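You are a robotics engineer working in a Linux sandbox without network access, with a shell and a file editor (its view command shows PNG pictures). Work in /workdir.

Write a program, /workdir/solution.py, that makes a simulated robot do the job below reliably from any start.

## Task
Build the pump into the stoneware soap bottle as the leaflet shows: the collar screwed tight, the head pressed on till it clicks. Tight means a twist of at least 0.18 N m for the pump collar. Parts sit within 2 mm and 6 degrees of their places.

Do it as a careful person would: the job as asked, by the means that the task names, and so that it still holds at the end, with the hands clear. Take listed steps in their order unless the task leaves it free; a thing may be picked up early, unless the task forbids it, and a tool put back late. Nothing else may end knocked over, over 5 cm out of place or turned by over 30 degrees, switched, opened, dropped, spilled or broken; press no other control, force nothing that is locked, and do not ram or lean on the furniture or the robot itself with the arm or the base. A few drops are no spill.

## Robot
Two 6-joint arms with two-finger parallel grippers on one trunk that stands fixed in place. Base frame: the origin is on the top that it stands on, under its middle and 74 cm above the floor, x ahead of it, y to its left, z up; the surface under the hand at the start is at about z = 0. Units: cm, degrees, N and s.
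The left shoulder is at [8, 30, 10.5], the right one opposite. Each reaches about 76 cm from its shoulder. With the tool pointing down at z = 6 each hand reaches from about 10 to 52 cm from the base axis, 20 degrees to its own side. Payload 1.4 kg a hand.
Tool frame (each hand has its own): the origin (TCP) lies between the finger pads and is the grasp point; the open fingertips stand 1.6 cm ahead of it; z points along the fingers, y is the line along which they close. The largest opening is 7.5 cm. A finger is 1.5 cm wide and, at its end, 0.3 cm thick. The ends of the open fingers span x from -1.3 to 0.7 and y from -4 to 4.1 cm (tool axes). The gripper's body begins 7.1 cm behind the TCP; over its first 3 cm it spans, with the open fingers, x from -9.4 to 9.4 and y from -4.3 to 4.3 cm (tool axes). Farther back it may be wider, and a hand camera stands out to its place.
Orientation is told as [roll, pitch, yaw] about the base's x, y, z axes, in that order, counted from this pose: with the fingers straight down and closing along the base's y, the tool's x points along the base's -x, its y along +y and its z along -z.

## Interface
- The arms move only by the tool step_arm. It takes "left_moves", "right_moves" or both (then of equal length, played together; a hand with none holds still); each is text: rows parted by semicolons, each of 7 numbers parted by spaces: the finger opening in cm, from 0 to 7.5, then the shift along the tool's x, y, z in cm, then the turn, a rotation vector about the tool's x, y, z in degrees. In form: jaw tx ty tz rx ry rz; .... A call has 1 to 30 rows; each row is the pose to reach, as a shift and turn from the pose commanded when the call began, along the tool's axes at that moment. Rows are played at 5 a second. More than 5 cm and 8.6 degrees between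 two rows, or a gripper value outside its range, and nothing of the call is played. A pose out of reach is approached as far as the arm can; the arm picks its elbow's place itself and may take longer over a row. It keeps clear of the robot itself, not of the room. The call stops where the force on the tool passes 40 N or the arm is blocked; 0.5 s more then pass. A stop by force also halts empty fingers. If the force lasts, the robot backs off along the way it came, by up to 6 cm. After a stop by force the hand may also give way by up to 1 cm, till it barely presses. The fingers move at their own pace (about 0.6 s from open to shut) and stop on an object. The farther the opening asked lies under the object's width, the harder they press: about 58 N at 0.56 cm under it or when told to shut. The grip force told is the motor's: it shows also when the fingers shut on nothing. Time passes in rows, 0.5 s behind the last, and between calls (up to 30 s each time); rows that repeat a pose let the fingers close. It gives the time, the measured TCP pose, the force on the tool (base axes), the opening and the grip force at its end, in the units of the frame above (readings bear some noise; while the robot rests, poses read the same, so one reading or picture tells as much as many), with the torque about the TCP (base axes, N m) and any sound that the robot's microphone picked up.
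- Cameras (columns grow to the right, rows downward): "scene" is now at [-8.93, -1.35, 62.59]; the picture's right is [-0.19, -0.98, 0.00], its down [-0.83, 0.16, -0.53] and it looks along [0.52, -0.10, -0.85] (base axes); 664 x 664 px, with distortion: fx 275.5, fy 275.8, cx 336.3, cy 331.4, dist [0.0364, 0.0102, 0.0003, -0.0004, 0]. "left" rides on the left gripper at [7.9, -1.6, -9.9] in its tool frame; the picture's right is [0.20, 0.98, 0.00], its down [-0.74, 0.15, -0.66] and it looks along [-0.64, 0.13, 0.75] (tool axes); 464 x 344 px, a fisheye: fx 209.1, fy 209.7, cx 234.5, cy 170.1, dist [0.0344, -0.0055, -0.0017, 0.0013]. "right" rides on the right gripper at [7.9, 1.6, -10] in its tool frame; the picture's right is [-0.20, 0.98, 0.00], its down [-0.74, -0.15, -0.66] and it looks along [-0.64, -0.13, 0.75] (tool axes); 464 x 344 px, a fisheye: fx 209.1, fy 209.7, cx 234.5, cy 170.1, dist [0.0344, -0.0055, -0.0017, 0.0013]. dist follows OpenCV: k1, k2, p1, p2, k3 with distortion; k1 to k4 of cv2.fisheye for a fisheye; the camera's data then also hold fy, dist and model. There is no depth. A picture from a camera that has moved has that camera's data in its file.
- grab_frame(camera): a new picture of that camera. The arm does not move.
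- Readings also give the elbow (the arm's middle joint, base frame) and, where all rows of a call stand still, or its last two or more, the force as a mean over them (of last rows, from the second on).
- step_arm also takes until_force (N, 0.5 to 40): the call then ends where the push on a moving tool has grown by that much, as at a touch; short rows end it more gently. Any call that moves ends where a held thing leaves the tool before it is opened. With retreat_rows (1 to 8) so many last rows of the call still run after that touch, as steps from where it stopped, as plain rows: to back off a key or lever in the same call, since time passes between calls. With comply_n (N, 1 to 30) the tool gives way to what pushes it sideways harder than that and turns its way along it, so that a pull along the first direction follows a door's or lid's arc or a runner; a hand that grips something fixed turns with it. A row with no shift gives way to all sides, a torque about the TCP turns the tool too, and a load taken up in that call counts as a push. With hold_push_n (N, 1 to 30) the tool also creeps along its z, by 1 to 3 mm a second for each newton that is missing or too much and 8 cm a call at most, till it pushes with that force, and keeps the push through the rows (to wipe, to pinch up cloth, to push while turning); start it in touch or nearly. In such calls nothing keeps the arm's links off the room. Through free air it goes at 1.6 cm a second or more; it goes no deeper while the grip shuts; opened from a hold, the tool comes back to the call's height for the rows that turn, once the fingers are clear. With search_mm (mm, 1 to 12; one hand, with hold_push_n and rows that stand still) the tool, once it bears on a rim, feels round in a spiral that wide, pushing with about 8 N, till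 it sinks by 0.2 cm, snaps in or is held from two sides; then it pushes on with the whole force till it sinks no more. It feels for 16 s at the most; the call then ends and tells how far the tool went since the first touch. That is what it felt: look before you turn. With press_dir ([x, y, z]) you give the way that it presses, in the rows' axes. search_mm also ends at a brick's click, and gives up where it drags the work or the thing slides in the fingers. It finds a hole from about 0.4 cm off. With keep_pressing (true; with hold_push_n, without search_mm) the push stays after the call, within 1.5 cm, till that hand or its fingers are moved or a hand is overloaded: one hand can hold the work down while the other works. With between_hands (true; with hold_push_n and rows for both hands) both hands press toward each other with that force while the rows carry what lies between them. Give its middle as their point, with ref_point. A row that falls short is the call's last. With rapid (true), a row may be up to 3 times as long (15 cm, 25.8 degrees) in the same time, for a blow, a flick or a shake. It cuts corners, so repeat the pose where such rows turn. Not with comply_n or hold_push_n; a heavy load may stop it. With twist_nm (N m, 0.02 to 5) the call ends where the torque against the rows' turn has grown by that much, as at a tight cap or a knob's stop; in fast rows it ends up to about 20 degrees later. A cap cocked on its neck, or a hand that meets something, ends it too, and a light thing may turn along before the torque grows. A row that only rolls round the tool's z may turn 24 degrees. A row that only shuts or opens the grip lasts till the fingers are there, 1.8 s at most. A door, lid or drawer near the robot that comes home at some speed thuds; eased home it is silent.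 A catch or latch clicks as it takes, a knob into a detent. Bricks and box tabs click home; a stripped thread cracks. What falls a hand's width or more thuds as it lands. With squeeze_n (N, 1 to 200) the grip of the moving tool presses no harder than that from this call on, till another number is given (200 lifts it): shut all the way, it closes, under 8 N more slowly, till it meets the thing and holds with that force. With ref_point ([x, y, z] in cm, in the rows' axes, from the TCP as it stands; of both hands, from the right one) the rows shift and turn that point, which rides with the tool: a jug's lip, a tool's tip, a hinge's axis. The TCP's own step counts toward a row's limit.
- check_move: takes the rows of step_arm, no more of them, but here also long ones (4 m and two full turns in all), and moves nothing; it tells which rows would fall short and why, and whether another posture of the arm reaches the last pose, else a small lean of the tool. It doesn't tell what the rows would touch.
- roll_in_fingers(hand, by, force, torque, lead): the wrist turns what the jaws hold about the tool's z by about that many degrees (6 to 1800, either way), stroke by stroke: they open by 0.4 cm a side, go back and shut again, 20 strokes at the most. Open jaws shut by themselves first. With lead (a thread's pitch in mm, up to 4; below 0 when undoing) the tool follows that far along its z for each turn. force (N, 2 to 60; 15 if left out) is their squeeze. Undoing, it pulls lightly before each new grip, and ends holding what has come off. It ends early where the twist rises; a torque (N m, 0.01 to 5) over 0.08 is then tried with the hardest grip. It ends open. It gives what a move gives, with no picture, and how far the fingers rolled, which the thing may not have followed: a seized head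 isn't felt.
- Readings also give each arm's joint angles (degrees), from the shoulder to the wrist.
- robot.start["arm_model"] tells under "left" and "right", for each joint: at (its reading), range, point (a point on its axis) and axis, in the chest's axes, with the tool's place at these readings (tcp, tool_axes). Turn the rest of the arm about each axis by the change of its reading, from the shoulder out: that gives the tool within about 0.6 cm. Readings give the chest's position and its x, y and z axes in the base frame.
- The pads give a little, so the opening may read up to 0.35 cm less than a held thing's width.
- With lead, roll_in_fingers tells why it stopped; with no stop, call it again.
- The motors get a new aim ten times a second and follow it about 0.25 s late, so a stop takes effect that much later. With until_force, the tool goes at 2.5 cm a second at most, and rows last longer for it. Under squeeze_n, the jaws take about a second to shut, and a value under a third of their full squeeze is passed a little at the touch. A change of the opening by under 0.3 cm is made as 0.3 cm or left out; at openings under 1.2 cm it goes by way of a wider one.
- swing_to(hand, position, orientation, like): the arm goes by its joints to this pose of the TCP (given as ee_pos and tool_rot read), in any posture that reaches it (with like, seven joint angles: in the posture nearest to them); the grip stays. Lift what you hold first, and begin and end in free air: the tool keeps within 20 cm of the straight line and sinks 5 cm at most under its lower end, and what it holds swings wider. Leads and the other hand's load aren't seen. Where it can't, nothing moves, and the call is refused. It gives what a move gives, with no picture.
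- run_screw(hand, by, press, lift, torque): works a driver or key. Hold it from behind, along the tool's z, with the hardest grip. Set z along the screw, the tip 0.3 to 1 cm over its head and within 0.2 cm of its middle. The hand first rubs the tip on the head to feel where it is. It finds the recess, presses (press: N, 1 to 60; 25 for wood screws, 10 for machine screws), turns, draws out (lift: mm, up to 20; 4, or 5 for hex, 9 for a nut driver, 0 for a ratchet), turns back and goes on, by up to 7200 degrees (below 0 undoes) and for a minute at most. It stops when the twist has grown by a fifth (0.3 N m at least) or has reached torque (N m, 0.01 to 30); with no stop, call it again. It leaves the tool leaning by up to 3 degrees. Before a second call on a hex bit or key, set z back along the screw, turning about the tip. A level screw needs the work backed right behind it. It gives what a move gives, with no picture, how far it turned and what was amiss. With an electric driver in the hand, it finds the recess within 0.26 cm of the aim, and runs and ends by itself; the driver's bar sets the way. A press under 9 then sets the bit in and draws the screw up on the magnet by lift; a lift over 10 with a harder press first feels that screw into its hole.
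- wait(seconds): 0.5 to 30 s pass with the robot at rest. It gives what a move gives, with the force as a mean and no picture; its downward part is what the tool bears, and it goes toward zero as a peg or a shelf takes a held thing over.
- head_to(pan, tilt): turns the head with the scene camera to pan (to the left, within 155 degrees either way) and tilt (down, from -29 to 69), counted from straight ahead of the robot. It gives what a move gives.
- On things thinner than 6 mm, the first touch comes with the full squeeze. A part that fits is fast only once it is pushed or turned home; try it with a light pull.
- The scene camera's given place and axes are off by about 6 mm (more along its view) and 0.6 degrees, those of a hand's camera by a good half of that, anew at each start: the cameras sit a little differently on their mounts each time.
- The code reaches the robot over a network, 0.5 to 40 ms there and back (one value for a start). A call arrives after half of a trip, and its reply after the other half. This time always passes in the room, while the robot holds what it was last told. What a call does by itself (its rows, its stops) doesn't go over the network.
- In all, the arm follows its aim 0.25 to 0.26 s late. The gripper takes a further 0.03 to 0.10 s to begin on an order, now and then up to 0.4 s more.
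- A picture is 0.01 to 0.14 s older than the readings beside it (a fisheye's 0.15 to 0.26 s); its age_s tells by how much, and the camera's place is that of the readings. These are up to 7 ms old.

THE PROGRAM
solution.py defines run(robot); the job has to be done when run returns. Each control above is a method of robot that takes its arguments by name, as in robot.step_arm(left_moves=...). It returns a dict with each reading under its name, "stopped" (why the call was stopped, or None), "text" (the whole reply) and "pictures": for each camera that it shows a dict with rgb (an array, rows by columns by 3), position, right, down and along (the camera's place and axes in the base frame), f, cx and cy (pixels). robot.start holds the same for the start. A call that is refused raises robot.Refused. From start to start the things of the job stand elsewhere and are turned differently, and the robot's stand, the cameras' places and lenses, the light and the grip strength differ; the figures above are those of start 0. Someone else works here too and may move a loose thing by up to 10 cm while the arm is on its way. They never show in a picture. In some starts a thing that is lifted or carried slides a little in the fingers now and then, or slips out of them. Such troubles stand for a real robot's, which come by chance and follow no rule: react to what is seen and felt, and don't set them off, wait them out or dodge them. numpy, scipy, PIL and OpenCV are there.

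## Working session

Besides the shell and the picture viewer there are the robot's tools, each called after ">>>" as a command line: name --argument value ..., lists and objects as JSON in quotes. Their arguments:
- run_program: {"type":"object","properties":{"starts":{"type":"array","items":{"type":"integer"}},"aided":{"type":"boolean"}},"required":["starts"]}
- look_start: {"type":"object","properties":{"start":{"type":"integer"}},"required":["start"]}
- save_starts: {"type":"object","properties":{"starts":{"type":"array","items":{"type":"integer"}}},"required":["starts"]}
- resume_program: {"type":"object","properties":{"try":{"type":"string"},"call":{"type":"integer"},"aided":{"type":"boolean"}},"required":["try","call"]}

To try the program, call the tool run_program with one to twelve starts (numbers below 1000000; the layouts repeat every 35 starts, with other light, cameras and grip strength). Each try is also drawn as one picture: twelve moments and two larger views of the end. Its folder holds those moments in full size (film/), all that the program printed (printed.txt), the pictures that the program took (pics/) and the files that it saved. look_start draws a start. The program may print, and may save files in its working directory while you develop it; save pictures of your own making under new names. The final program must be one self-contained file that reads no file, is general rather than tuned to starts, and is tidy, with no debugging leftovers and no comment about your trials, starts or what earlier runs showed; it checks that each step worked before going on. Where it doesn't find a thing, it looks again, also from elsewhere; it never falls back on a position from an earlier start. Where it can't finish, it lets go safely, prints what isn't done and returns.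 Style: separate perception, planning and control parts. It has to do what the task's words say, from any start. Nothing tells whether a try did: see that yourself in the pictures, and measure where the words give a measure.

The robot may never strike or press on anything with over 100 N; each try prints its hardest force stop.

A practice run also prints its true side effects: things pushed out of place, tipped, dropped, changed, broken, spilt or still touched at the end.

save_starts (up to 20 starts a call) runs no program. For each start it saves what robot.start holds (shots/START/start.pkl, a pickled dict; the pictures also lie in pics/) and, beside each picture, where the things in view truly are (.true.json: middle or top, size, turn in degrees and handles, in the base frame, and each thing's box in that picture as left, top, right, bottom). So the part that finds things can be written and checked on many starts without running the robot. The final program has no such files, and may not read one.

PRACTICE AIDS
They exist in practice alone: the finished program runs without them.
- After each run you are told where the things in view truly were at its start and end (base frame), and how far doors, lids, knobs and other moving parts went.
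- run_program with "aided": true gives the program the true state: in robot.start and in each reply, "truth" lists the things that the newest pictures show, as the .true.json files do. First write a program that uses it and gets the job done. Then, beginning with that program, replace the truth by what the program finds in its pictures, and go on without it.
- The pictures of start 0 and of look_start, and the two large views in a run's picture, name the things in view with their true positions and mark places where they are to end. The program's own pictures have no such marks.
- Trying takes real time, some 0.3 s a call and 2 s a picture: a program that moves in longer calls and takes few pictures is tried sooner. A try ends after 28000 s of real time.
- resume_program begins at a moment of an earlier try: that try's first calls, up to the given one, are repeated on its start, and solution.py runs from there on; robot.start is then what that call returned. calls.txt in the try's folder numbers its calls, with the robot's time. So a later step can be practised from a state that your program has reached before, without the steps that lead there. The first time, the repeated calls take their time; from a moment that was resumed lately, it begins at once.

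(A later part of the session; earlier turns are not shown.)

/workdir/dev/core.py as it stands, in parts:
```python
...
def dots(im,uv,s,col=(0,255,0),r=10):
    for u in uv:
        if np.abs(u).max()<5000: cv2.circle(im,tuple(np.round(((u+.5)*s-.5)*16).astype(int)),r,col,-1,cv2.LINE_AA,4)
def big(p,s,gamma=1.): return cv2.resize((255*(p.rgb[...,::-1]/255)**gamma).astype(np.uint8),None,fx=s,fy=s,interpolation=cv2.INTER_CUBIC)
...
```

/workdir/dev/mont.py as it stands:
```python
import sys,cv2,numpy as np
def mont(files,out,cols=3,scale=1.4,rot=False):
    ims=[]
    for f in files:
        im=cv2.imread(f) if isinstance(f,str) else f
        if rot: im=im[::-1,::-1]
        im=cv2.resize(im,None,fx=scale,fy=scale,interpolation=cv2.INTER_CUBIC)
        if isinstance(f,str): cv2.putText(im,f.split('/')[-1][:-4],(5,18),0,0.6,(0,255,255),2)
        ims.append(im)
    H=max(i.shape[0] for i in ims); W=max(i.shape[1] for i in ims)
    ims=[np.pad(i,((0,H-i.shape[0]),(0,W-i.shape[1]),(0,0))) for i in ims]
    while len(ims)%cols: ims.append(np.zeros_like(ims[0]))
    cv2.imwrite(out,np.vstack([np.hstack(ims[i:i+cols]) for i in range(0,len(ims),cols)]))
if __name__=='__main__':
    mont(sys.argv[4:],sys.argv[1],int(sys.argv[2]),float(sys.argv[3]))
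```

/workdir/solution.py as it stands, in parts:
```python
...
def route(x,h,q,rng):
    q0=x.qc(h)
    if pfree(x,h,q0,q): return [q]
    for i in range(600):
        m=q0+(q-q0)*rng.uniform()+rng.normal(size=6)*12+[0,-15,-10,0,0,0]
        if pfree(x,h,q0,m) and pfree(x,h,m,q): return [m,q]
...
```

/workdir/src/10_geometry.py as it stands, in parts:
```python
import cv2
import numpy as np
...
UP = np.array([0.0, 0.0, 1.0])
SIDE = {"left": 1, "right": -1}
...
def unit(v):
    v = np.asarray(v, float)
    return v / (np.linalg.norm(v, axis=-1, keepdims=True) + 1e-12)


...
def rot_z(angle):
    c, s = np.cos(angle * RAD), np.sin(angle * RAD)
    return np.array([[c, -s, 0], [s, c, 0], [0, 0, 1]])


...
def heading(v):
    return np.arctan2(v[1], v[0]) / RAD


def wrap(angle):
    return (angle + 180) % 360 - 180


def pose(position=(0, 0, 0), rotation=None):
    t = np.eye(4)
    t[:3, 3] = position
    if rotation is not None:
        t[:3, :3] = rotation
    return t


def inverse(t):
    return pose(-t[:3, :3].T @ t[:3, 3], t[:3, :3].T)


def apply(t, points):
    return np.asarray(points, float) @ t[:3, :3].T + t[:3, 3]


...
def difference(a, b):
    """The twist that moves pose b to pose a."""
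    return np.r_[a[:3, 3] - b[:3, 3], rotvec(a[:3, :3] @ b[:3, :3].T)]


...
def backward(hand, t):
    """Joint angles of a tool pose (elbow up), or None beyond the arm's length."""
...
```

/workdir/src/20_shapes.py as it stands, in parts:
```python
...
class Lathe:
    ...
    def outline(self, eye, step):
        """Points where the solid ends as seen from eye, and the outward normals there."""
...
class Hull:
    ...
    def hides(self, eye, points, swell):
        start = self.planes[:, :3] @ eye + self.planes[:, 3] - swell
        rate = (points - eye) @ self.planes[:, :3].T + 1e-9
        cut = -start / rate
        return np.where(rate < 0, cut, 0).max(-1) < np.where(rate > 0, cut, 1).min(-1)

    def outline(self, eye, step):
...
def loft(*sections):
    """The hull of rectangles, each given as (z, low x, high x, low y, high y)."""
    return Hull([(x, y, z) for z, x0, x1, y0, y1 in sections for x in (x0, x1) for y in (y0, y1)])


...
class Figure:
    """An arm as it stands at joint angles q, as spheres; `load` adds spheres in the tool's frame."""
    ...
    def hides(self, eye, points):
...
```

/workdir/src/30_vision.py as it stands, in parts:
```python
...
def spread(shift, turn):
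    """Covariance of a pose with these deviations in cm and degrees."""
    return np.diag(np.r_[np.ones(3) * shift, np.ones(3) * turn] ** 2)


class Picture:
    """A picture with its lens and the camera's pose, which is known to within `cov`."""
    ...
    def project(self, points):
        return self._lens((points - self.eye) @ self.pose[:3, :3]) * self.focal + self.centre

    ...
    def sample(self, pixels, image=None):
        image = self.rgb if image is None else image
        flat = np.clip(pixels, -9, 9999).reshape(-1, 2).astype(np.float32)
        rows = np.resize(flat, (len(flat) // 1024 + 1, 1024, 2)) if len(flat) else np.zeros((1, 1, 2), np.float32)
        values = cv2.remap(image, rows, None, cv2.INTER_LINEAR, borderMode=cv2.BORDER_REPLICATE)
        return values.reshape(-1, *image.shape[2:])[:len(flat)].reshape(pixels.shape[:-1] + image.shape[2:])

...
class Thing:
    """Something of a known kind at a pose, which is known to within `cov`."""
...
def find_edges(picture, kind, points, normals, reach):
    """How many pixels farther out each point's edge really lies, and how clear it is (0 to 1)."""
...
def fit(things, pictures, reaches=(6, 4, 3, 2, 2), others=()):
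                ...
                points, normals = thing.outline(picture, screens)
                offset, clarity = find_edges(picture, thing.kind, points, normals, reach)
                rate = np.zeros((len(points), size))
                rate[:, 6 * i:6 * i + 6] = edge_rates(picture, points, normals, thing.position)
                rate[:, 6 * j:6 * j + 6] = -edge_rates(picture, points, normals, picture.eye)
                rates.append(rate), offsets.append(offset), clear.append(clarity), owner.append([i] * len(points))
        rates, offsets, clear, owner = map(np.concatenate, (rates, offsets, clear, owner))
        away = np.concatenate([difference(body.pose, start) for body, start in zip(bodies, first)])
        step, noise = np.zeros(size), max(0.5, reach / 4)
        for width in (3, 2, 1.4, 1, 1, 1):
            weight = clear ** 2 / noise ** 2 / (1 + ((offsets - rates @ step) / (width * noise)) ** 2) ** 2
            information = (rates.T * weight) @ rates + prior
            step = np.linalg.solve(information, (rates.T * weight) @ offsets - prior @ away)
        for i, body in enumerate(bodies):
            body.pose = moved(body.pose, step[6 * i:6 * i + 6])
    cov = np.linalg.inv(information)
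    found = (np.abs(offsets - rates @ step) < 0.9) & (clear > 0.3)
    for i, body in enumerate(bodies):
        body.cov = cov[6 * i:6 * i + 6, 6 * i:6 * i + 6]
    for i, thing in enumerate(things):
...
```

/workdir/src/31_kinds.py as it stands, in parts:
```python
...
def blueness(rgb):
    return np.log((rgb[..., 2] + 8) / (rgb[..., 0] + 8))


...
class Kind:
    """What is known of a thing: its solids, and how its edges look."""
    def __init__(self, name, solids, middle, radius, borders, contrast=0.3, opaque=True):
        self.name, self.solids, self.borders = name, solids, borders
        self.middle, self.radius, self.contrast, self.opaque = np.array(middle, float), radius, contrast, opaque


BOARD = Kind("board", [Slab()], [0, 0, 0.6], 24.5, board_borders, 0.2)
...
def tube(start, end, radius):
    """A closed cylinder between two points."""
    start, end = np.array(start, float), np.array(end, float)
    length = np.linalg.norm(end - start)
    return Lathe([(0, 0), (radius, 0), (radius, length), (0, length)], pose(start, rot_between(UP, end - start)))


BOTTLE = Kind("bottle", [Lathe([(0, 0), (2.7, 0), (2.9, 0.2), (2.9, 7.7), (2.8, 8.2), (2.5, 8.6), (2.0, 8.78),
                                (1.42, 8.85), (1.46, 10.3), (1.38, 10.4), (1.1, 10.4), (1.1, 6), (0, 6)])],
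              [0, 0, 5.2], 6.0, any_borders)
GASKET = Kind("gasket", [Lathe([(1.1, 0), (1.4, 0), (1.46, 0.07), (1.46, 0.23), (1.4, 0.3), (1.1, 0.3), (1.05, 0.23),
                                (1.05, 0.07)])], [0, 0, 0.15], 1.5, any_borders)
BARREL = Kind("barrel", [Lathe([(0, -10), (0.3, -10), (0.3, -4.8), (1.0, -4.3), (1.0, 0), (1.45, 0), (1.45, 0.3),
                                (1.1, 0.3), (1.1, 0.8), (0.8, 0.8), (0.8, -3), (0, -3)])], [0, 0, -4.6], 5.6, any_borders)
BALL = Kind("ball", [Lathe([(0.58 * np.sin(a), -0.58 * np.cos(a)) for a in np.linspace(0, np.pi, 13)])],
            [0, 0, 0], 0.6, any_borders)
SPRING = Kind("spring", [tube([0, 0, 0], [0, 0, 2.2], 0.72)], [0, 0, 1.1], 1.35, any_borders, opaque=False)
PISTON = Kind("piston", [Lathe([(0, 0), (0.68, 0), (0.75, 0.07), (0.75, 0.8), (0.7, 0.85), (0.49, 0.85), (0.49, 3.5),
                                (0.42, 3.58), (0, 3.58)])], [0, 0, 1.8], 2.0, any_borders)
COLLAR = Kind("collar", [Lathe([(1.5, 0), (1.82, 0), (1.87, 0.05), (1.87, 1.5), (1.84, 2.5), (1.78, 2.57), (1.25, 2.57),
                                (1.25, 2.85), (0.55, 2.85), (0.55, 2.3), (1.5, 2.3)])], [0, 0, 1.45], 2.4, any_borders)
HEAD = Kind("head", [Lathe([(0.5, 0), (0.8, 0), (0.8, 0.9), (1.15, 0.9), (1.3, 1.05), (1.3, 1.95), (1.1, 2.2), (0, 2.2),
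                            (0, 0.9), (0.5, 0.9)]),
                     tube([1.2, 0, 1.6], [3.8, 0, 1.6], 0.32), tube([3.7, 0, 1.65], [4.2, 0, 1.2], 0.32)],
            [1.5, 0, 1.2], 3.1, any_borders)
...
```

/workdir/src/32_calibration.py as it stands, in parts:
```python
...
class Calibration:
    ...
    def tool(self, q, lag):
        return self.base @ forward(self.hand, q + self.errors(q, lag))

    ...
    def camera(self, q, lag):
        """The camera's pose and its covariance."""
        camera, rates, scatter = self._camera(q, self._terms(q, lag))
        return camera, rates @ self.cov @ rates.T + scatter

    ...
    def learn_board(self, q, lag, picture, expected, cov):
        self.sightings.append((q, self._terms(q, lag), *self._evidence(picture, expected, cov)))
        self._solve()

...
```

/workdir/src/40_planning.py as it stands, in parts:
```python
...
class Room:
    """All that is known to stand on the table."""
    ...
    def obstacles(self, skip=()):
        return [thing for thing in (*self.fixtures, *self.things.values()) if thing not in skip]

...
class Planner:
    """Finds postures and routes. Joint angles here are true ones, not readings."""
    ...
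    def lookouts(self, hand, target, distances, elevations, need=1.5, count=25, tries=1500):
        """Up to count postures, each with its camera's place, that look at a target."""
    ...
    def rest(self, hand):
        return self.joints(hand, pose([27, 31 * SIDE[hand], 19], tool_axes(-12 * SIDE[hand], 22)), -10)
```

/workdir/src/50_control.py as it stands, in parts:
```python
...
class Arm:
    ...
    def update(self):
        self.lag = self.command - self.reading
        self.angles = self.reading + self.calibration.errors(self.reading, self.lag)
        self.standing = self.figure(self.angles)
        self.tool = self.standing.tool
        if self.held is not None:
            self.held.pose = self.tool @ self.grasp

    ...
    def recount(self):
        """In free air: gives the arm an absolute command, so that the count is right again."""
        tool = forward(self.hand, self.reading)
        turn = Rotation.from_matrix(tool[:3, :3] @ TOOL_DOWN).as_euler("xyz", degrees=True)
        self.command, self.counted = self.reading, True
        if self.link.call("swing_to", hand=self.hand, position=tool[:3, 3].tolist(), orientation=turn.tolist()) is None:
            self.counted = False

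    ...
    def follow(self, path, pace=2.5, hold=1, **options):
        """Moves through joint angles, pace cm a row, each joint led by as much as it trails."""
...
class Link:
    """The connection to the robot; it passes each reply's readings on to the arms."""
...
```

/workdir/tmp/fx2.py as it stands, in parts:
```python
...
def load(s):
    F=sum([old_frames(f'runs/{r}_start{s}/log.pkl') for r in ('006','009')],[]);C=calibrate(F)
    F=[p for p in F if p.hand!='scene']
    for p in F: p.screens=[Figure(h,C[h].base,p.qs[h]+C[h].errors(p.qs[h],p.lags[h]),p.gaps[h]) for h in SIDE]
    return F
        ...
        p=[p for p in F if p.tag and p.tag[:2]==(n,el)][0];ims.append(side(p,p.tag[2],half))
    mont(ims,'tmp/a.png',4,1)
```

```bash
cd /workdir && cat > src/34_eyes.py <<'E'


class Eyes:
    """Takes pictures and pins each of them to the board, whose place defines the world."""

    def __init__(self, link):
        self.link, self.arms = link, link.arms
        self.room = None
        self.scene = None

    def find_board(self, picture):
        """The largest blue patch on the table, as a board with its long side facing the robot."""
        x, y = np.meshgrid(np.arange(5, 65, 0.25), np.arange(-45, 45, 0.25), indexing="ij")
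        colours = picture.sample(picture.project(np.stack([x, y, np.full_like(x, BOARD_TOP)], -1)))
        blue = (blueness(colours) > 0.04) & (colours.max(-1) > 50)
        blue = cv2.morphologyEx(blue.astype(np.uint8), cv2.MORPH_OPEN, np.ones((9, 9)))
        count, labels, stats, _ = cv2.connectedComponentsWithStats(blue)
        if count < 2:
            return None
        patch = labels == 1 + stats[1:, cv2.CC_STAT_AREA].argmax()
        middle, size, turn = cv2.minAreaRect(np.column_stack([x[patch], y[patch]]).astype(np.float32))
        turn = wrap(2 * (turn + 90 * (size[0] > size[1]))) / 2
        board = Thing(BOARD, pose([*middle, 0], rot_z(turn)), spread([2, 2, 0], [0, 0, 5]))
        fit([board], [picture], (10, 6, 4, 2, 2))
        board.cov = spread(0, 0)
        return board if board.support > 0.3 else None

    def look(self, camera):
        return self.develop(camera, self.link.call("grab_frame", camera=camera)["pictures"][camera])

    def develop(self, camera, data):
        picture = Picture(data)
        picture.camera = camera
        arm = self.arms.get(camera)
        if arm:
            arm.reading = backward(camera, picture.pose @ inverse(CAMERA_MOUNT[camera]))
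            arm.update()
            picture.pose, picture.cov = arm.calibration.camera(arm.reading, arm.lag)
        elif self.scene is not None and np.allclose(self.scene[0], picture.pose, atol=0.05):
            picture.pose, picture.cov = self.scene[1], self.scene[2] + spread(0.02, 0.02)
        given, cov = picture.pose, picture.cov
        picture.screens = [each.standing for each in self.arms.values()]
        doubt = 3.6 * np.sqrt(4 * np.trace(cov[:3, :3]) + np.trace(cov[3:, 3:]))
        reaches = (30, 15, 8, 4, 2, 2) if doubt > 5 and arm else (8, 4, 2, 2) if doubt > 2 else (3, 2)
        board = self.room.board
        fit([board], [picture], reaches, self.room.obstacles())
        if board.support * board.points < 20:
            picture.pose, picture.cov = given, cov
        elif arm:
            arm.calibration.learn_board(arm.reading, arm.lag, picture, given, cov)
            arm.update()
        else:
            self.scene = Picture(data).pose, picture.pose, picture.cov
        picture.screens = [each.standing for each in self.arms.values()]
        if arm:
            picture.tool = picture.pose @ inverse(arm.calibration.mount)
        return picture

    def learn_fingers(self, picture):
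        """Corrects the camera's seat on the hand by where the empty fingers show."""
        arm = self.arms[picture.camera]
        hulls = [loft(*[(z, x0, x1, side * (y0 + arm.gap / 2), side * (y1 + arm.gap / 2))
                        for z, x0, x1, y0, y1 in sections])
                 for side in (1, -1) for sections in (FINGER_TIP, FINGER_ROOT)]
        fingers = Thing(Kind("fingers", hulls, [0, 0, 0], 9, finger_borders), np.eye(4), spread(0.02, 0.2))
        view = copy.copy(picture)
        expected, cov = arm.calibration.mount, spread(0.25, 0.25)
        view.pose, view.cov, view.screens = expected, cov, []
        fit([fingers], [view], (8, 5, 3, 2))
        if fingers.support > 0.4:
            arm.calibration.learn_fingers(view, expected, cov)
            arm.update()
E
sed -i 's/^import cv2$/import copy\n\nimport cv2/' src/10_geometry.py
cat > src/42_survey.py <<'E'


def survey_postures(planner, hand, count):
    """Postures from which a hand's camera shows its side of the table from several directions."""
    room, arm = planner.room, planner.arms[hand]
    grid = np.stack(np.meshgrid(np.arange(-22, 18, 3.0), SIDE[hand] * np.arange(-8, 29, 3.0), [1.5]), -1)
    spots = apply(room.board.pose, grid.reshape(-1, 3))
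    options = []
    for _ in range(10):
        for spot in planner.random.permutation(spots)[:14]:
            for q, eye in planner.lookouts(hand, spot, (19, 28), (45, 85), need=3.5, count=1, tries=25):
                figure = arm.figure(q, 1.0)
                if figure.tool[2, 3] < 9:
                    continue
                rays = (spots - eye) @ (figure.tool @ arm.calibration.mount)[:3, :3]
                seen = (np.abs(unit(rays)[:, 1]) < 0.66) & (unit(rays)[:, 2] > 0.55) & ~figure.hides(eye, spots)
                for thing in room.obstacles():
                    seen &= ~thing.hides(eye, spots + UP)
                options.append((q, seen * np.minimum(1, (eye[2] * 24 / (rays ** 2).sum(1))), unit(eye - spots)))
        if len(options) > 70:
            break
    chosen, covered = [], np.zeros(len(spots))

    def gain(option):
        novelty = np.min([np.ones(len(spots))] + [np.maximum(np.linalg.norm(option[2] - old[2], axis=1) / 0.5,
                                                             old[1] == 0) for old in chosen], axis=0)
        return option[1] * novelty

    while options and len(chosen) < count:
        best = options.pop(int(np.argmax([gain(option) @ np.exp(-covered) for option in options])))
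        covered += gain(best)
        chosen.append(best)
    order = [arm.angles]
    while chosen:
        order.append(chosen.pop(int(np.argmin([np.abs(option[0] - order[-1]).max() for option in chosen])))[0])
    return order[1:]
E
python3 - <<'E'
s=open('/workdir/src/31_kinds.py').read()
s=s.replace('''        self.middle, self.radius, self.contrast, self.opaque = np.array(middle, float), radius, contrast, opaque
''','''        self.middle, self.radius, self.contrast, self.opaque = np.array(middle, float), radius, contrast, opaque
        self.spheres = np.array([[*middle, radius]], float)
''')
open('/workdir/src/31_kinds.py','w').write(s)
E
cat > dev/harness.py <<'E'


import pickle, time, traceback
np.set_printoptions(precision=2, suppress=True, linewidth=200)
NAMES = {'bottle': 'stoneware bottle', 'gasket': 'neck gasket', 'barrel': 'pump barrel', 'ball': 'valve ball', 'spring': 'pump spring',
         'piston': 'pump piston', 'collar': 'pump collar', 'head': 'pump head'}
KINDS = {k.name: k for k in (BOTTLE, GASKET, BARREL, BALL, SPRING, PISTON, COLLAR, HEAD)}
class Dev:
    truth = {}; shots = []; calls = 0; tag = None; t0 = time.time(); time = 0
_call = Link.call
def call(self, name, **kw):
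    r = _call(self, name, **kw)
    if r is None: print('REFUSED', name, {k: v for k, v in kw.items() if 'moves' not in k}); return r
    Dev.calls += 1; Dev.time = r.get('time_s', Dev.time)
    for t in r.get('truth', []): Dev.truth[t['name']] = t
    odd = [l for l in r['text'].split('\n') if not l.startswith(('time_s', 'left', 'right', 'chest', 'head pan')) or 'reach' in l]
    if name != 'grab_frame' and (r['stopped'] or odd): print('  [%d] NOTE' % Dev.calls, name, r['stopped'], odd)
    return r
Link.call = call
_develop = Eyes.develop
def develop(self, camera, data):
    p = _develop(self, camera, data)
    p.index = len(Dev.shots)
    Dev.shots.append(dict(camera=camera, data={k: v for k, v in data.items() if k != 'rgb'}, png=cv2.imencode('.png', data['rgb'][..., ::-1])[1], pose=p.pose, cov=p.cov, tag=Dev.tag, call=Dev.calls,
        arms={h: dict(base=a.calibration.base, angles=a.angles, gap=a.gap, reading=a.reading, lag=a.lag, mount=a.calibration.mount, held=a.held and a.held.kind.name, grasp=a.grasp) for h, a in self.arms.items()},
        truth=dict(Dev.truth), board=self.room.board.pose, things={n: t.pose for n, t in self.room.things.items()}, support=self.room.board.support * self.room.board.points))
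    return p
Eyes.develop = develop
def dump(): pickle.dump(Dev.shots, open('shots.pkl', 'wb')); print('real %.0f s cpu %.0f s, %d calls, %d pictures' % (time.time() - Dev.t0, time.process_time(), Dev.calls, len(Dev.shots)))
def to_world(room):
    B = Dev.truth['blue work board']
    return room.board.pose @ inverse(pose([*B['centre'][:2], 0], rot_z(B['yaw'] + 90)))
def true_centre(room, name): return apply(to_world(room), Dev.truth[NAMES[name]]['centre'])
E
cat > dev/s1.py <<'E'
def travel(planner, arm, q, **kw):
    if not arm.counted: arm.recount()
    way = planner.route(arm.hand, q)
    if way is None: print('no route'); return False
    return arm.follow(way, pace=3.5, hold=2)
def run(robot):
  for t in robot.start.get('truth', []): Dev.truth[t['name']] = t
  try:
    link = Link(robot); eyes = Eyes(link); arms = link.arms
    scene = Picture(robot.start['pictures']['scene']); scene.screens = [a.standing for a in arms.values()]
    board = eyes.find_board(scene); room = eyes.room = Room(board); planner = Planner(room, arms)
    print('board', board.position, heading(board.pose[:, 0]), board.support, Dev.truth['blue work board'])
    room.things['bottle'] = Thing(BOTTLE, pose(true_centre(room, 'bottle') - 5.2 * UP))
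    for n, k in KINDS.items():
        if n not in ('bottle', 'gasket', 'ball') and NAMES[n] in Dev.truth:
            r = k.radius
            room.things[n] = Thing(Kind(n, [tube([0,0,-2.2], [0,0,2.2], r)], [0,0,0], r + 1, any_borders, opaque=False), pose(true_centre(room, n)))
    Dev.tag = 'start'
    eyes.develop('scene', robot.start['pictures']['scene'])
    for h in SIDE: eyes.learn_fingers(eyes.develop(h, robot.start['pictures'][h]))
    for h, a in arms.items():
        a.recount(); a.follow([planner.rest(h)], hold=2)
    Dev.tag = 'rest'
    for h, a in arms.items():
        eyes.learn_fingers(eyes.look(h)); a.fingers(1.4); eyes.learn_fingers(eyes.look(h))
    eyes.look('scene')
    for h, a in arms.items():
        Dev.tag = 'survey'; t = time.time()
        Q = survey_postures(planner, h, 8); print(h, 'planned', len(Q), time.time() - t)
        for q in Q:
            if travel(planner, a, q):
                e = a.calibration.camera(a.reading, a.lag)[0]; p = eyes.look(h); print(h, a.angles - q, difference(p.pose, e), board.points, '%.2f' % board.support)
        for n in ('barrel', 'head', 'spring', 'collar', 'piston'):
            if NAMES[n] not in Dev.truth: continue
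            c = true_centre(room, n)
            if (c[1] > 0) != (h == 'left'): continue
            eyes_ = []
            for el in ((60, 85), (25, 50)) + (((10, 25), (10, 30)) if n == 'barrel' else ()):
                L = planner.lookouts(h, c, (10, 17), el, count=12)
                if not L: print('no view', n, el); continue
                q, eye = max(L, key=lambda o: min([1.2] + [np.linalg.norm(unit(o[1] - c) - unit(e - c)) for e in eyes_]) - np.linalg.norm(o[1] - c) / 15)
                Dev.tag = n
                if travel(planner, a, q): eyes.look(h); eyes_.append(eye)
        travel(planner, a, planner.rest(h)); print(a.friction, a.calibration.values)
  finally: dump()
E
cat > dev/build.sh <<'E'
#!/bin/sh
cd /workdir && cat src/*.py "$@" > solution.py && python3 -m py_compile solution.py
E
chmod +x dev/build.sh; dev/build.sh dev/harness.py dev/s1.py
```

```text
(no output)
```

>>> run_program --starts '[0]' --aided true

```text
start 0: the program ran to its end; ended at 182 s after 78 calls; force stops 0; side effects: none; picture: runs/012_start0/film.png
truly, at the start (base frame, cm): stoneware bottle middle [41.1, 6.3, 6.4], turned -39.0 degrees; neck gasket middle [28.7, 9.8, 2.3], turned -96.0 degrees; pump barrel middle [43.9, 17.5, 2.2], turned 100.0 degrees; valve ball middle [26.6, -5.6, 2.9], turned -96.0 degrees; pump spring middle [45.7, 13.3, 2.3], turned 62.0 degrees; pump piston middle [26.1, -1.3, 3.0], turned -115.0 degrees; pump collar middle [36.7, -20.5, 2.1], turned -13.0 degrees; pump head middle [42.5, -10.1, 2.3], turned 113.0 degrees; blue work board middle [33.4, 1.8, 2.4], turned -96.0 degrees; soap pump leaflet middle [65.0, -5.0, 13.3], turned -95.0 degrees; salts carton middle [54.5, 60.5, 1.0], turned -175.0 degrees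; nail brush middle [66.0, 60.5, 1.1], turned 170.0 degrees; lavender soap middle [54.0, 68.5, 1.1], turned 175.0 degrees
truly, at the end (base frame, cm): stoneware bottle middle [41.1, 6.3, 6.4], turned -39.0 degrees; neck gasket middle [28.7, 9.8, 2.3], turned -96.0 degrees; pump barrel middle [43.9, 17.5, 2.2], turned 100.0 degrees; valve ball middle [26.6, -5.6, 2.9], turned -96.0 degrees; pump spring middle [45.7, 13.3, 2.3], turned 62.0 degrees; pump piston middle [26.1, -1.3, 3.0], turned -115.0 degrees; pump collar middle [36.7, -20.5, 2.1], turned -13.0 degrees; pump head middle [42.5, -10.1, 2.3], turned 113.0 degrees; blue work board middle [33.4, 1.8, 2.4], turned -96.0 degrees; salts carton middle [54.5, 60.5, 1.0], turned -175.0 degrees
board [33.93  2.32  0.  ] -5.593152446994035 0.8742857142857143 {'name': 'blue work board', 'centre': [33.4, 1.8, 2.4], 'size': [40.0, 28.0, 4.8], 'yaw': -96.0, 'tilt': 0, 'foot_top_z': [0.0, 4.8]}
left planned 8 1.0638062953948975
left [-0.3   0.26 -0.44  0.66  0.2  -0.14] [ 0.2  -0.02  0.34  0.31  0.65 -0.47] 141 0.77
left [-0.21 -0.37 -0.73  0.31  0.27 -0.03] [-0.   -0.1   0.22 -0.56  0.15  0.14] 160 0.64
left [-0.07  0.27  0.19 -0.41  0.05 -0.14] [ 0.01 -0.19 -0.08 -0.5  -0.73 -0.21] 61 0.73
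left [ 0.11  0.62  0.28 -0.07  0.03  0.21] [ 0.07 -0.03 -0.   -0.06 -0.15  0.07] 62 0.38
left [ 0.16 -0.19 -0.29  0.36 -0.56  0.43] [ 0.02 -0.   -0.16  0.15  0.87  0.05] 85 0.61
left [ 0.15 -0.24  0.61 -0.59 -0.34  0.24] [ 0.05  0.11 -0.22  0.18  0.56 -0.07] 68 0.68
left [ 0.18  0.09 -0.14  0.13 -0.62  0.58] [ 0.12 -0.29 -0.61  0.33  0.29  0.01] 157 0.88
left [ 0.19 -0.32  0.54 -0.25 -0.42  0.28] [ 0.19 -0.07 -0.23 -0.23 -0.14 -0.05] 138 0.96
[0.43 0.75 0.96 0.78 0.78 0.63] [-1.14  0.94 -1.03  0.17 -1.15  0.37  0.29  0.09 -0.27  0.08  0.26  0.04  0.16  0.6  -1.65 -0.99 -0.75  0.41  0.    0.02 -0.1  -0.03  0.28  0.21  0.11  0.16  0.08  0.07  0.26  0.23]
right planned 8 1.028623342514038
right [-0.18 -0.71  0.74  0.93  0.06 -0.74] [ 0.86 -0.39  0.07 -0.46  0.13  0.17] 134 0.87
right [-0.02 -0.56 -0.84  1.51  0.29  0.25] [-0.16 -0.3  -0.09 -0.15 -0.22 -0.33] 108 0.79
right [-0.08 -0.15  0.73 -0.62  0.04  0.16] [ 0.02 -0.06  0.03  0.02  0.05 -0.06] 33 0.53
right [-0.32 -0.24 -0.48  0.67  0.21  0.25] [ 0.24 -0.13  0.01  0.13  0.2  -0.06] 88 0.80
right [ 0.41 -0.53  0.53 -0.19  0.29 -0.05] [-0.07 -0.01  0.    0.01 -0.36  0.03] 139 0.91
right [-0.07  0.71  0.27 -0.03 -0.18  0.04] [ 0.05  0.04 -0.24 -0.4   0.1  -0.11] 114 0.92
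right [-0.38 -0.28  0.57 -0.38  0.08 -0.06] [-0.08 -0.04  0.01  0.17  0.22 -0.08] 59 0.95
right [-0.15  0.49 -0.41  0.46 -0.42 -0.2 ] [ 0.06 -0.05  0.02 -0.07  0.09 -0.03] 124 0.97
[0.39 0.9  0.95 0.89 0.69 0.69] [ 1.48  0.31 -0.67 -0.14 -0.87  0.66 -0.28 -0.21  0.13  0.08  0.05 -0.46  0.29  0.13 -0.91  2.55 -0.56 -0.76  0.    0.01  0.01  0.25  0.23  0.23  0.22  0.15  0.09  0.18  0.19  0.36]
real 134 s cpu 8 s, 78 calls, 36 pictures
```

```bash
cd /workdir && cat runs/012_start0/printed.txt
```

```text
board [33.93  2.32  0.  ] -5.593152446994035 0.8742857142857143 {'name': 'blue work board', 'centre': [33.4, 1.8, 2.4], 'size': [40.0, 28.0, 4.8], 'yaw': -96.0, 'tilt': 0, 'foot_top_z': [0.0, 4.8]}
left planned 8 1.0638062953948975
left [-0.3   0.26 -0.44  0.66  0.2  -0.14] [ 0.2  -0.02  0.34  0.31  0.65 -0.47] 141 0.77
left [-0.21 -0.37 -0.73  0.31  0.27 -0.03] [-0.   -0.1   0.22 -0.56  0.15  0.14] 160 0.64
left [-0.07  0.27  0.19 -0.41  0.05 -0.14] [ 0.01 -0.19 -0.08 -0.5  -0.73 -0.21] 61 0.73
left [ 0.11  0.62  0.28 -0.07  0.03  0.21] [ 0.07 -0.03 -0.   -0.06 -0.15  0.07] 62 0.38
left [ 0.16 -0.19 -0.29  0.36 -0.56  0.43] [ 0.02 -0.   -0.16  0.15  0.87  0.05] 85 0.61
left [ 0.15 -0.24  0.61 -0.59 -0.34  0.24] [ 0.05  0.11 -0.22  0.18  0.56 -0.07] 68 0.68
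left [ 0.18  0.09 -0.14  0.13 -0.62  0.58] [ 0.12 -0.29 -0.61  0.33  0.29  0.01] 157 0.88
left [ 0.19 -0.32  0.54 -0.25 -0.42  0.28] [ 0.19 -0.07 -0.23 -0.23 -0.14 -0.05] 138 0.96
[0.43 0.75 0.96 0.78 0.78 0.63] [-1.14  0.94 -1.03  0.17 -1.15  0.37  0.29  0.09 -0.27  0.08  0.26  0.04  0.16  0.6  -1.65 -0.99 -0.75  0.41  0.    0.02 -0.1  -0.03  0.28  0.21  0.11  0.16  0.08  0.07  0.26  0.23]
right planned 8 1.028623342514038
right [-0.18 -0.71  0.74  0.93  0.06 -0.74] [ 0.86 -0.39  0.07 -0.46  0.13  0.17] 134 0.87
right [-0.02 -0.56 -0.84  1.51  0.29  0.25] [-0.16 -0.3  -0.09 -0.15 -0.22 -0.33] 108 0.79
right [-0.08 -0.15  0.73 -0.62  0.04  0.16] [ 0.02 -0.06  0.03  0.02  0.05 -0.06] 33 0.53
right [-0.32 -0.24 -0.48  0.67  0.21  0.25] [ 0.24 -0.13  0.01  0.13  0.2  -0.06] 88 0.80
right [ 0.41 -0.53  0.53 -0.19  0.29 -0.05] [-0.07 -0.01  0.    0.01 -0.36  0.03] 139 0.91
right [-0.07  0.71  0.27 -0.03 -0.18  0.04] [ 0.05  0.04 -0.24 -0.4   0.1  -0.11] 114 0.92
right [-0.38 -0.28  0.57 -0.38  0.08 -0.06] [-0.08 -0.04  0.01  0.17  0.22 -0.08] 59 0.95
right [-0.15  0.49 -0.41  0.46 -0.42 -0.2 ] [ 0.06 -0.05  0.02 -0.07  0.09 -0.03] 124 0.97
[0.39 0.9  0.95 0.89 0.69 0.69] [ 1.48  0.31 -0.67 -0.14 -0.87  0.66 -0.28 -0.21  0.13  0.08  0.05 -0.46  0.29  0.13 -0.91  2.55 -0.56 -0.76  0.    0.01  0.01  0.25  0.23  0.23  0.22  0.15  0.09  0.18  0.19  0.36]
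real 134 s cpu 8 s, 78 calls, 36 pictures
```

```bash
cd /workdir && cat >> dev/core.py <<'E'
NAMES = {'bottle': 'stoneware bottle', 'gasket': 'neck gasket', 'barrel': 'pump barrel', 'ball': 'valve ball', 'spring': 'pump spring',
         'piston': 'pump piston', 'collar': 'pump collar', 'head': 'pump head'}
KINDS = {k.name: k for k in (BOTTLE, GASKET, BARREL, BALL, SPRING, PISTON, COLLAR, HEAD)}
def rundir(r):
    return r if '/' in str(r) else sorted(glob.glob('/workdir/runs/%s*'%r))[-1]
def shots(run,want=None):
    out=[]
    for i,s in enumerate(pickle.load(open(rundir(run)+'/shots.pkl','rb'))):
        if want and not want(i,s): continue
        d=dict(s['data'],rgb=cv2.imdecode(s['png'],1)[...,::-1]);p=Picture(d);p.raw=d;p.given=p.pose;p.pose,p.cov=s['pose'],s['cov'];p.s=s;p.camera=s['camera'];p.tag=s['tag'];p.index=i
        p.screens=[Figure(h,a['base'],a['angles'],a['gap']) for h,a in s['arms'].items()]
        if p.camera!='scene': p.tool=p.pose@inverse(s['arms'][p.camera]['mount'])
        p.board=Thing(BOARD,s['board'],spread(0,0));p.truth=s['truth'];out.append(p)
    return out
def to_world(p):
    B=p.truth['blue work board'];return p.board.pose@inverse(pose([*B['centre'][:2],0],rot_z(B['yaw']+90)))
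def true_centre(p,name): return apply(to_world(p),p.truth[NAMES[name]]['centre'])
def edges_drawn(p,things,s=2,reach=2,gamma=.9):
    im=big(p,s,gamma)
    for t in things:
        X,N=t.outline(p,[o for o in things if o is not t and o.kind.opaque]);off,cl=find_edges(p,t.kind,X,N,reach);uv=p.project(X);ok=(abs(off)<.9)&(cl>.3)
        dots(im,uv[ok],s,(0,255,0),16);dots(im,uv[~ok&(cl>.3)],s,(0,0,255),16);dots(im,uv[cl<=.3],s,(0,255,255),12)
    return im
def label(im,t): cv2.putText(im,str(t),(4,16),0,.55,(0,0,0),4);return cv2.putText(im,str(t),(4,16),0,.55,(0,255,255),1)
E
cat > tmp/w1.py <<'E'
import sys; sys.path.insert(0,'dev')
from core import *
P=[p for p in shots(sys.argv[1]) if p.camera==sys.argv[2]][:12]
mont([label(edges_drawn(p,[p.board],1),(p.index,p.tag,int(p.s['support']))) for p in P],'tmp/a.png',4,1)
E
python3 tmp/w1.py 012 left
```

```text
(no output)
```

View /workdir/tmp/a.png

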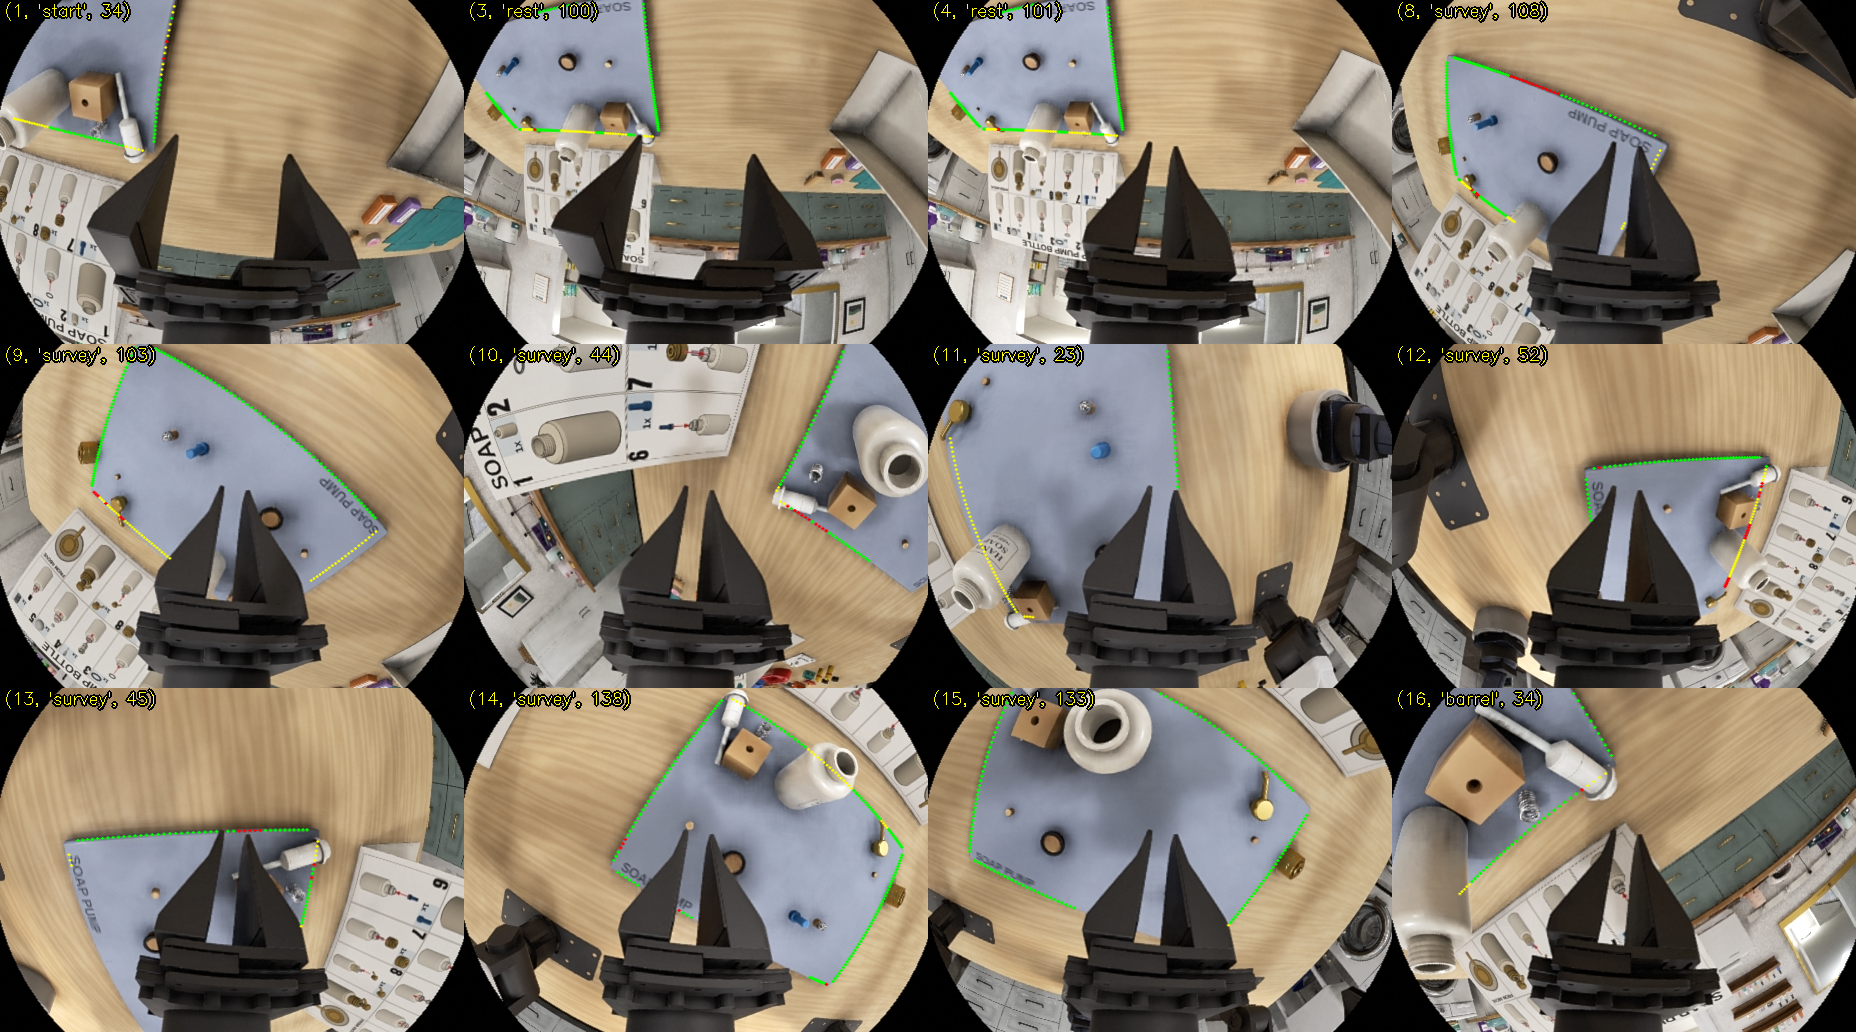

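```bash
cd /workdir && python3 - <<'E'
s=open('src/30_vision.py').read()
s=s.replace('''        step, noise = np.zeros(size), max(0.5, reach / 4)
        for width in (3, 2, 1.4, 1, 1, 1):
            weight = clear ** 2 / noise ** 2 / (1 + ((offsets - rates @ step) / (width * noise)) ** 2) ** 2
''','''        step = np.zeros(size)
        for width in np.array([1.0, 0.7, 0.5, 0.35, 0.3, 0.3]) * reach:
            weight = clear ** 2 / (1 + ((offsets - rates @ step) / width) ** 2) ** 1.5 / (0.6 + reach / 10) ** 2
''')
open('src/30_vision.py','w').write(s)
s=open('src/34_eyes.py').read()
s=s.replace('''        doubt = 3.6 * np.sqrt(4 * np.trace(cov[:3, :3]) + np.trace(cov[3:, 3:]))
        reaches = (30, 15, 8, 4, 2, 2) if doubt > 5 and arm else (8, 4, 2, 2) if doubt > 2 else (3, 2)
''','''        doubt = 3.6 * np.sqrt(4 * np.trace(cov[:3, :3]) + np.trace(cov[3:, 3:]))
        reaches = (30, 20, 10, 5, 3, 2) if doubt > 2.5 and arm else (10, 5, 3, 2) if doubt > 1.2 else (5, 2)
''')
open('src/34_eyes.py','w').write(s)
E
cat >> dev/core.py <<'E'
class FakeLink:
    def __init__(s):
        s.arms={h:Arm(s,h) for h in SIDE}
def replay(P,verbose=False):
    L=FakeLink();E=Eyes(L);E.room=Room(P[0].board);out=[];err={h:[] for h in SIDE}
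    if 'bottle' in P[0].s['things']: E.room.things['bottle']=Thing(BOTTLE,P[0].s['things']['bottle'])
    for p in P:
        for h,a in L.arms.items():
            d=p.s['arms'][h];a.reading=d['reading'];a.command=d['reading']+d['lag'];a.gap=d['gap'];a.update()
        if p.camera!='scene': a=L.arms[p.camera];e,cov=a.calibration.camera(a.reading,a.lag)
        q=E.develop(p.camera,p.raw);q.s=p.s;q.tag=p.tag;q.index=p.index;q.board=p.board;q.truth=p.truth;q.raw=p.raw;out.append(q)
        if p.camera!='scene':
            if p.tag in('start','rest'):E.learn_fingers(q)
            d=difference(q.pose,e);err[p.camera].append(d)
            if verbose: print(p.index,p.camera,p.tag,d,np.sqrt(np.diag(cov)),E.room.board.points,'%.2f'%E.room.board.support)
    return out,L,err
E
cat > tmp/w2.py <<'E'
import sys; sys.path.insert(0,'dev')
from core import *
P,L,err=replay(shots(sys.argv[1]),True)
for h in SIDE: print(L.arms[h].calibration.values)
mont([label(edges_drawn(p,[p.board],1),(p.index,p.tag)) for p in P if p.camera==sys.argv[2]][:12],'tmp/a.png',4,1)
E
python3 tmp/w2.py 012 left
```

```text
1 left start [ 0.44  0.51 -0.1   0.36 -1.31  0.53] [1.16 1.23 1.23 2.67 2.99 2.73] 53 0.64
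2 right start [0. 0. 0. 0. 0. 0.] [1.16 1.23 1.23 2.67 2.99 2.73] 23 0.23
3 left rest [-0.98  0.7   0.19 -0.36 -1.53 -0.71] [0.95 0.6  0.92 0.78 1.38 0.92] 128 0.79
4 left rest [ 0.    0.01  0.05  0.05 -0.05 -0.03] [0.16 0.09 0.37 0.27 0.42 0.21] 129 0.80
5 right rest [-0.17  0.48  1.03 -1.41  1.59  0.64] [1.24 1.13 1.01 2.67 2.97 2.72] 101 0.72
6 right rest [-0.05 -0.    0.22 -0.15  0.09  0.03] [0.9  0.2  0.57 0.51 0.75 0.5 ] 102 0.77
8 left survey [ 0.15  0.04  0.4   0.26  0.52 -0.34] [0.21 0.11 0.29 0.45 0.44 0.29] 142 0.79
9 left survey [-0.04 -0.39 -0.72 -1.1  -0.13  0.07] [0.11 0.16 0.17 0.44 0.36 0.18] 165 0.92
10 left survey [ 0.04  0.05  0.06  0.03 -0.21  0.01] [0.09 0.12 0.14 0.27 0.28 0.19] 62 0.78
11 left survey [ 0.12  0.1  -0.16  0.08  0.4   0.1 ] [0.09 0.14 0.09 0.26 0.24 0.13] 58 0.84
12 left survey [ 0.02  0.13 -0.06  0.09  0.29  0.2 ] [0.1  0.14 0.15 0.32 0.33 0.15] 88 0.81
13 left survey [-0.03 -0.02 -0.01  0.06  0.17 -0.12] [0.09 0.09 0.09 0.26 0.25 0.15] 70 0.79
14 left survey [ 0.03 -0.08 -0.07  0.07  0.03  0.14] [0.11 0.12 0.09 0.27 0.27 0.12] 157 0.89
15 left survey [ 0.13  0.03  0.09 -0.1  -0.12  0.03] [0.09 0.08 0.09 0.2  0.19 0.13] 131 0.98
16 left barrel [-0.02 -0.09 -0.03 -0.04  0.   -0.12] [0.06 0.06 0.07 0.14 0.2  0.13] 43 0.80
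17 left barrel [ 0.04  0.02  0.05  0.04 -0.16  0.03] [0.07 0.06 0.08 0.16 0.19 0.12] 92 0.49
18 left barrel [0. 0. 0. 0. 0. 0.] [0.12 0.08 0.08 0.14 0.2  0.17] 25 0.79
19 left barrel [ 0.01  0.    0.04 -0.11  0.03  0.06] [0.06 0.07 0.09 0.15 0.2  0.12] 141 0.58
20 left spring [0. 0. 0. 0. 0. 0.] [0.07 0.07 0.07 0.12 0.17 0.13] 22 0.68
21 left spring [ 0.18  0.13  0.13 -0.19 -0.24  0.25] [0.06 0.07 0.09 0.13 0.18 0.11] 124 0.66
22 right survey [ 1.21 -0.03 -0.43  0.5   1.09  0.68] [0.9  0.37 0.55 0.93 1.25 0.49] 135 0.88
23 right survey [-0.33 -0.25 -0.5  -0.22 -0.66 -0.13] [0.24 0.24 0.3  0.51 0.53 0.22] 111 0.77
24 right survey [0. 0. 0. 0. 0. 0.] [0.19 0.12 0.11 0.31 0.32 0.2 ] 33 0.47
25 right survey [-0.16 -0.35  0.22 -0.38 -0.31 -0.  ] [0.22 0.14 0.18 0.26 0.42 0.19] 86 0.78
26 right survey [-0.33  0.09 -0.22 -0.35 -0.06  0.14] [0.16 0.16 0.27 0.4  0.37 0.16] 138 0.74
27 right survey [ 0.03  0.08 -0.14 -0.21  0.06  0.07] [0.12 0.11 0.14 0.25 0.27 0.16] 115 0.93
28 right survey [-0.07  0.    0.01  0.12  0.13  0.03] [0.13 0.08 0.08 0.16 0.24 0.12] 59 0.95
29 right survey [ 0.03  0.17 -0.09 -0.21 -0.08  0.02] [0.15 0.08 0.08 0.17 0.26 0.13] 124 0.93
30 right head [ 0.04 -0.02  0.08  0.02  0.26  0.02] [0.07 0.08 0.11 0.21 0.28 0.17] 88 0.74
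31 right head [ 0.18  0.21 -0.08  0.33  0.18 -0.04] [0.11 0.08 0.08 0.19 0.22 0.15] 50 0.81
32 right collar [0. 0. 0. 0. 0. 0.] [0.1  0.06 0.06 0.14 0.21 0.12] 31 0.38
33 right collar [-0.    0.02 -0.03  0.17  0.17  0.11] [0.08 0.06 0.09 0.15 0.23 0.14] 160 0.75
34 right piston [ 0.04 -0.01  0.07  0.06 -0.1  -0.04] [0.08 0.07 0.07 0.16 0.17 0.12] 47 0.88
35 right piston [ 0.02  0.03  0.03  0.12 -0.   -0.01] [0.06 0.08 0.07 0.17 0.16 0.13] 78 0.86
[-1.11  0.91 -0.89  0.07 -1.17  0.36  0.29  0.09 -0.28  0.09  0.26  0.06  0.16  0.61 -1.19 -1.55 -0.72  0.41  0.    0.01 -0.07  0.04  0.27  0.21  0.1   0.16  0.09  0.06  0.25  0.25]
[ 1.41  0.33 -0.61  0.01 -0.67  0.53 -0.28 -0.2   0.12  0.06  0.11 -0.47  0.24  0.2  -1.17  2.61 -0.63 -0.92  0.    0.04  0.03  0.2   0.17  0.2   0.19  0.15  0.09  0.2   0.16  0.33]
```

```bash
cd /workdir && dev/build.sh dev/harness.py dev/s1.py
```

```text
(no output)
```

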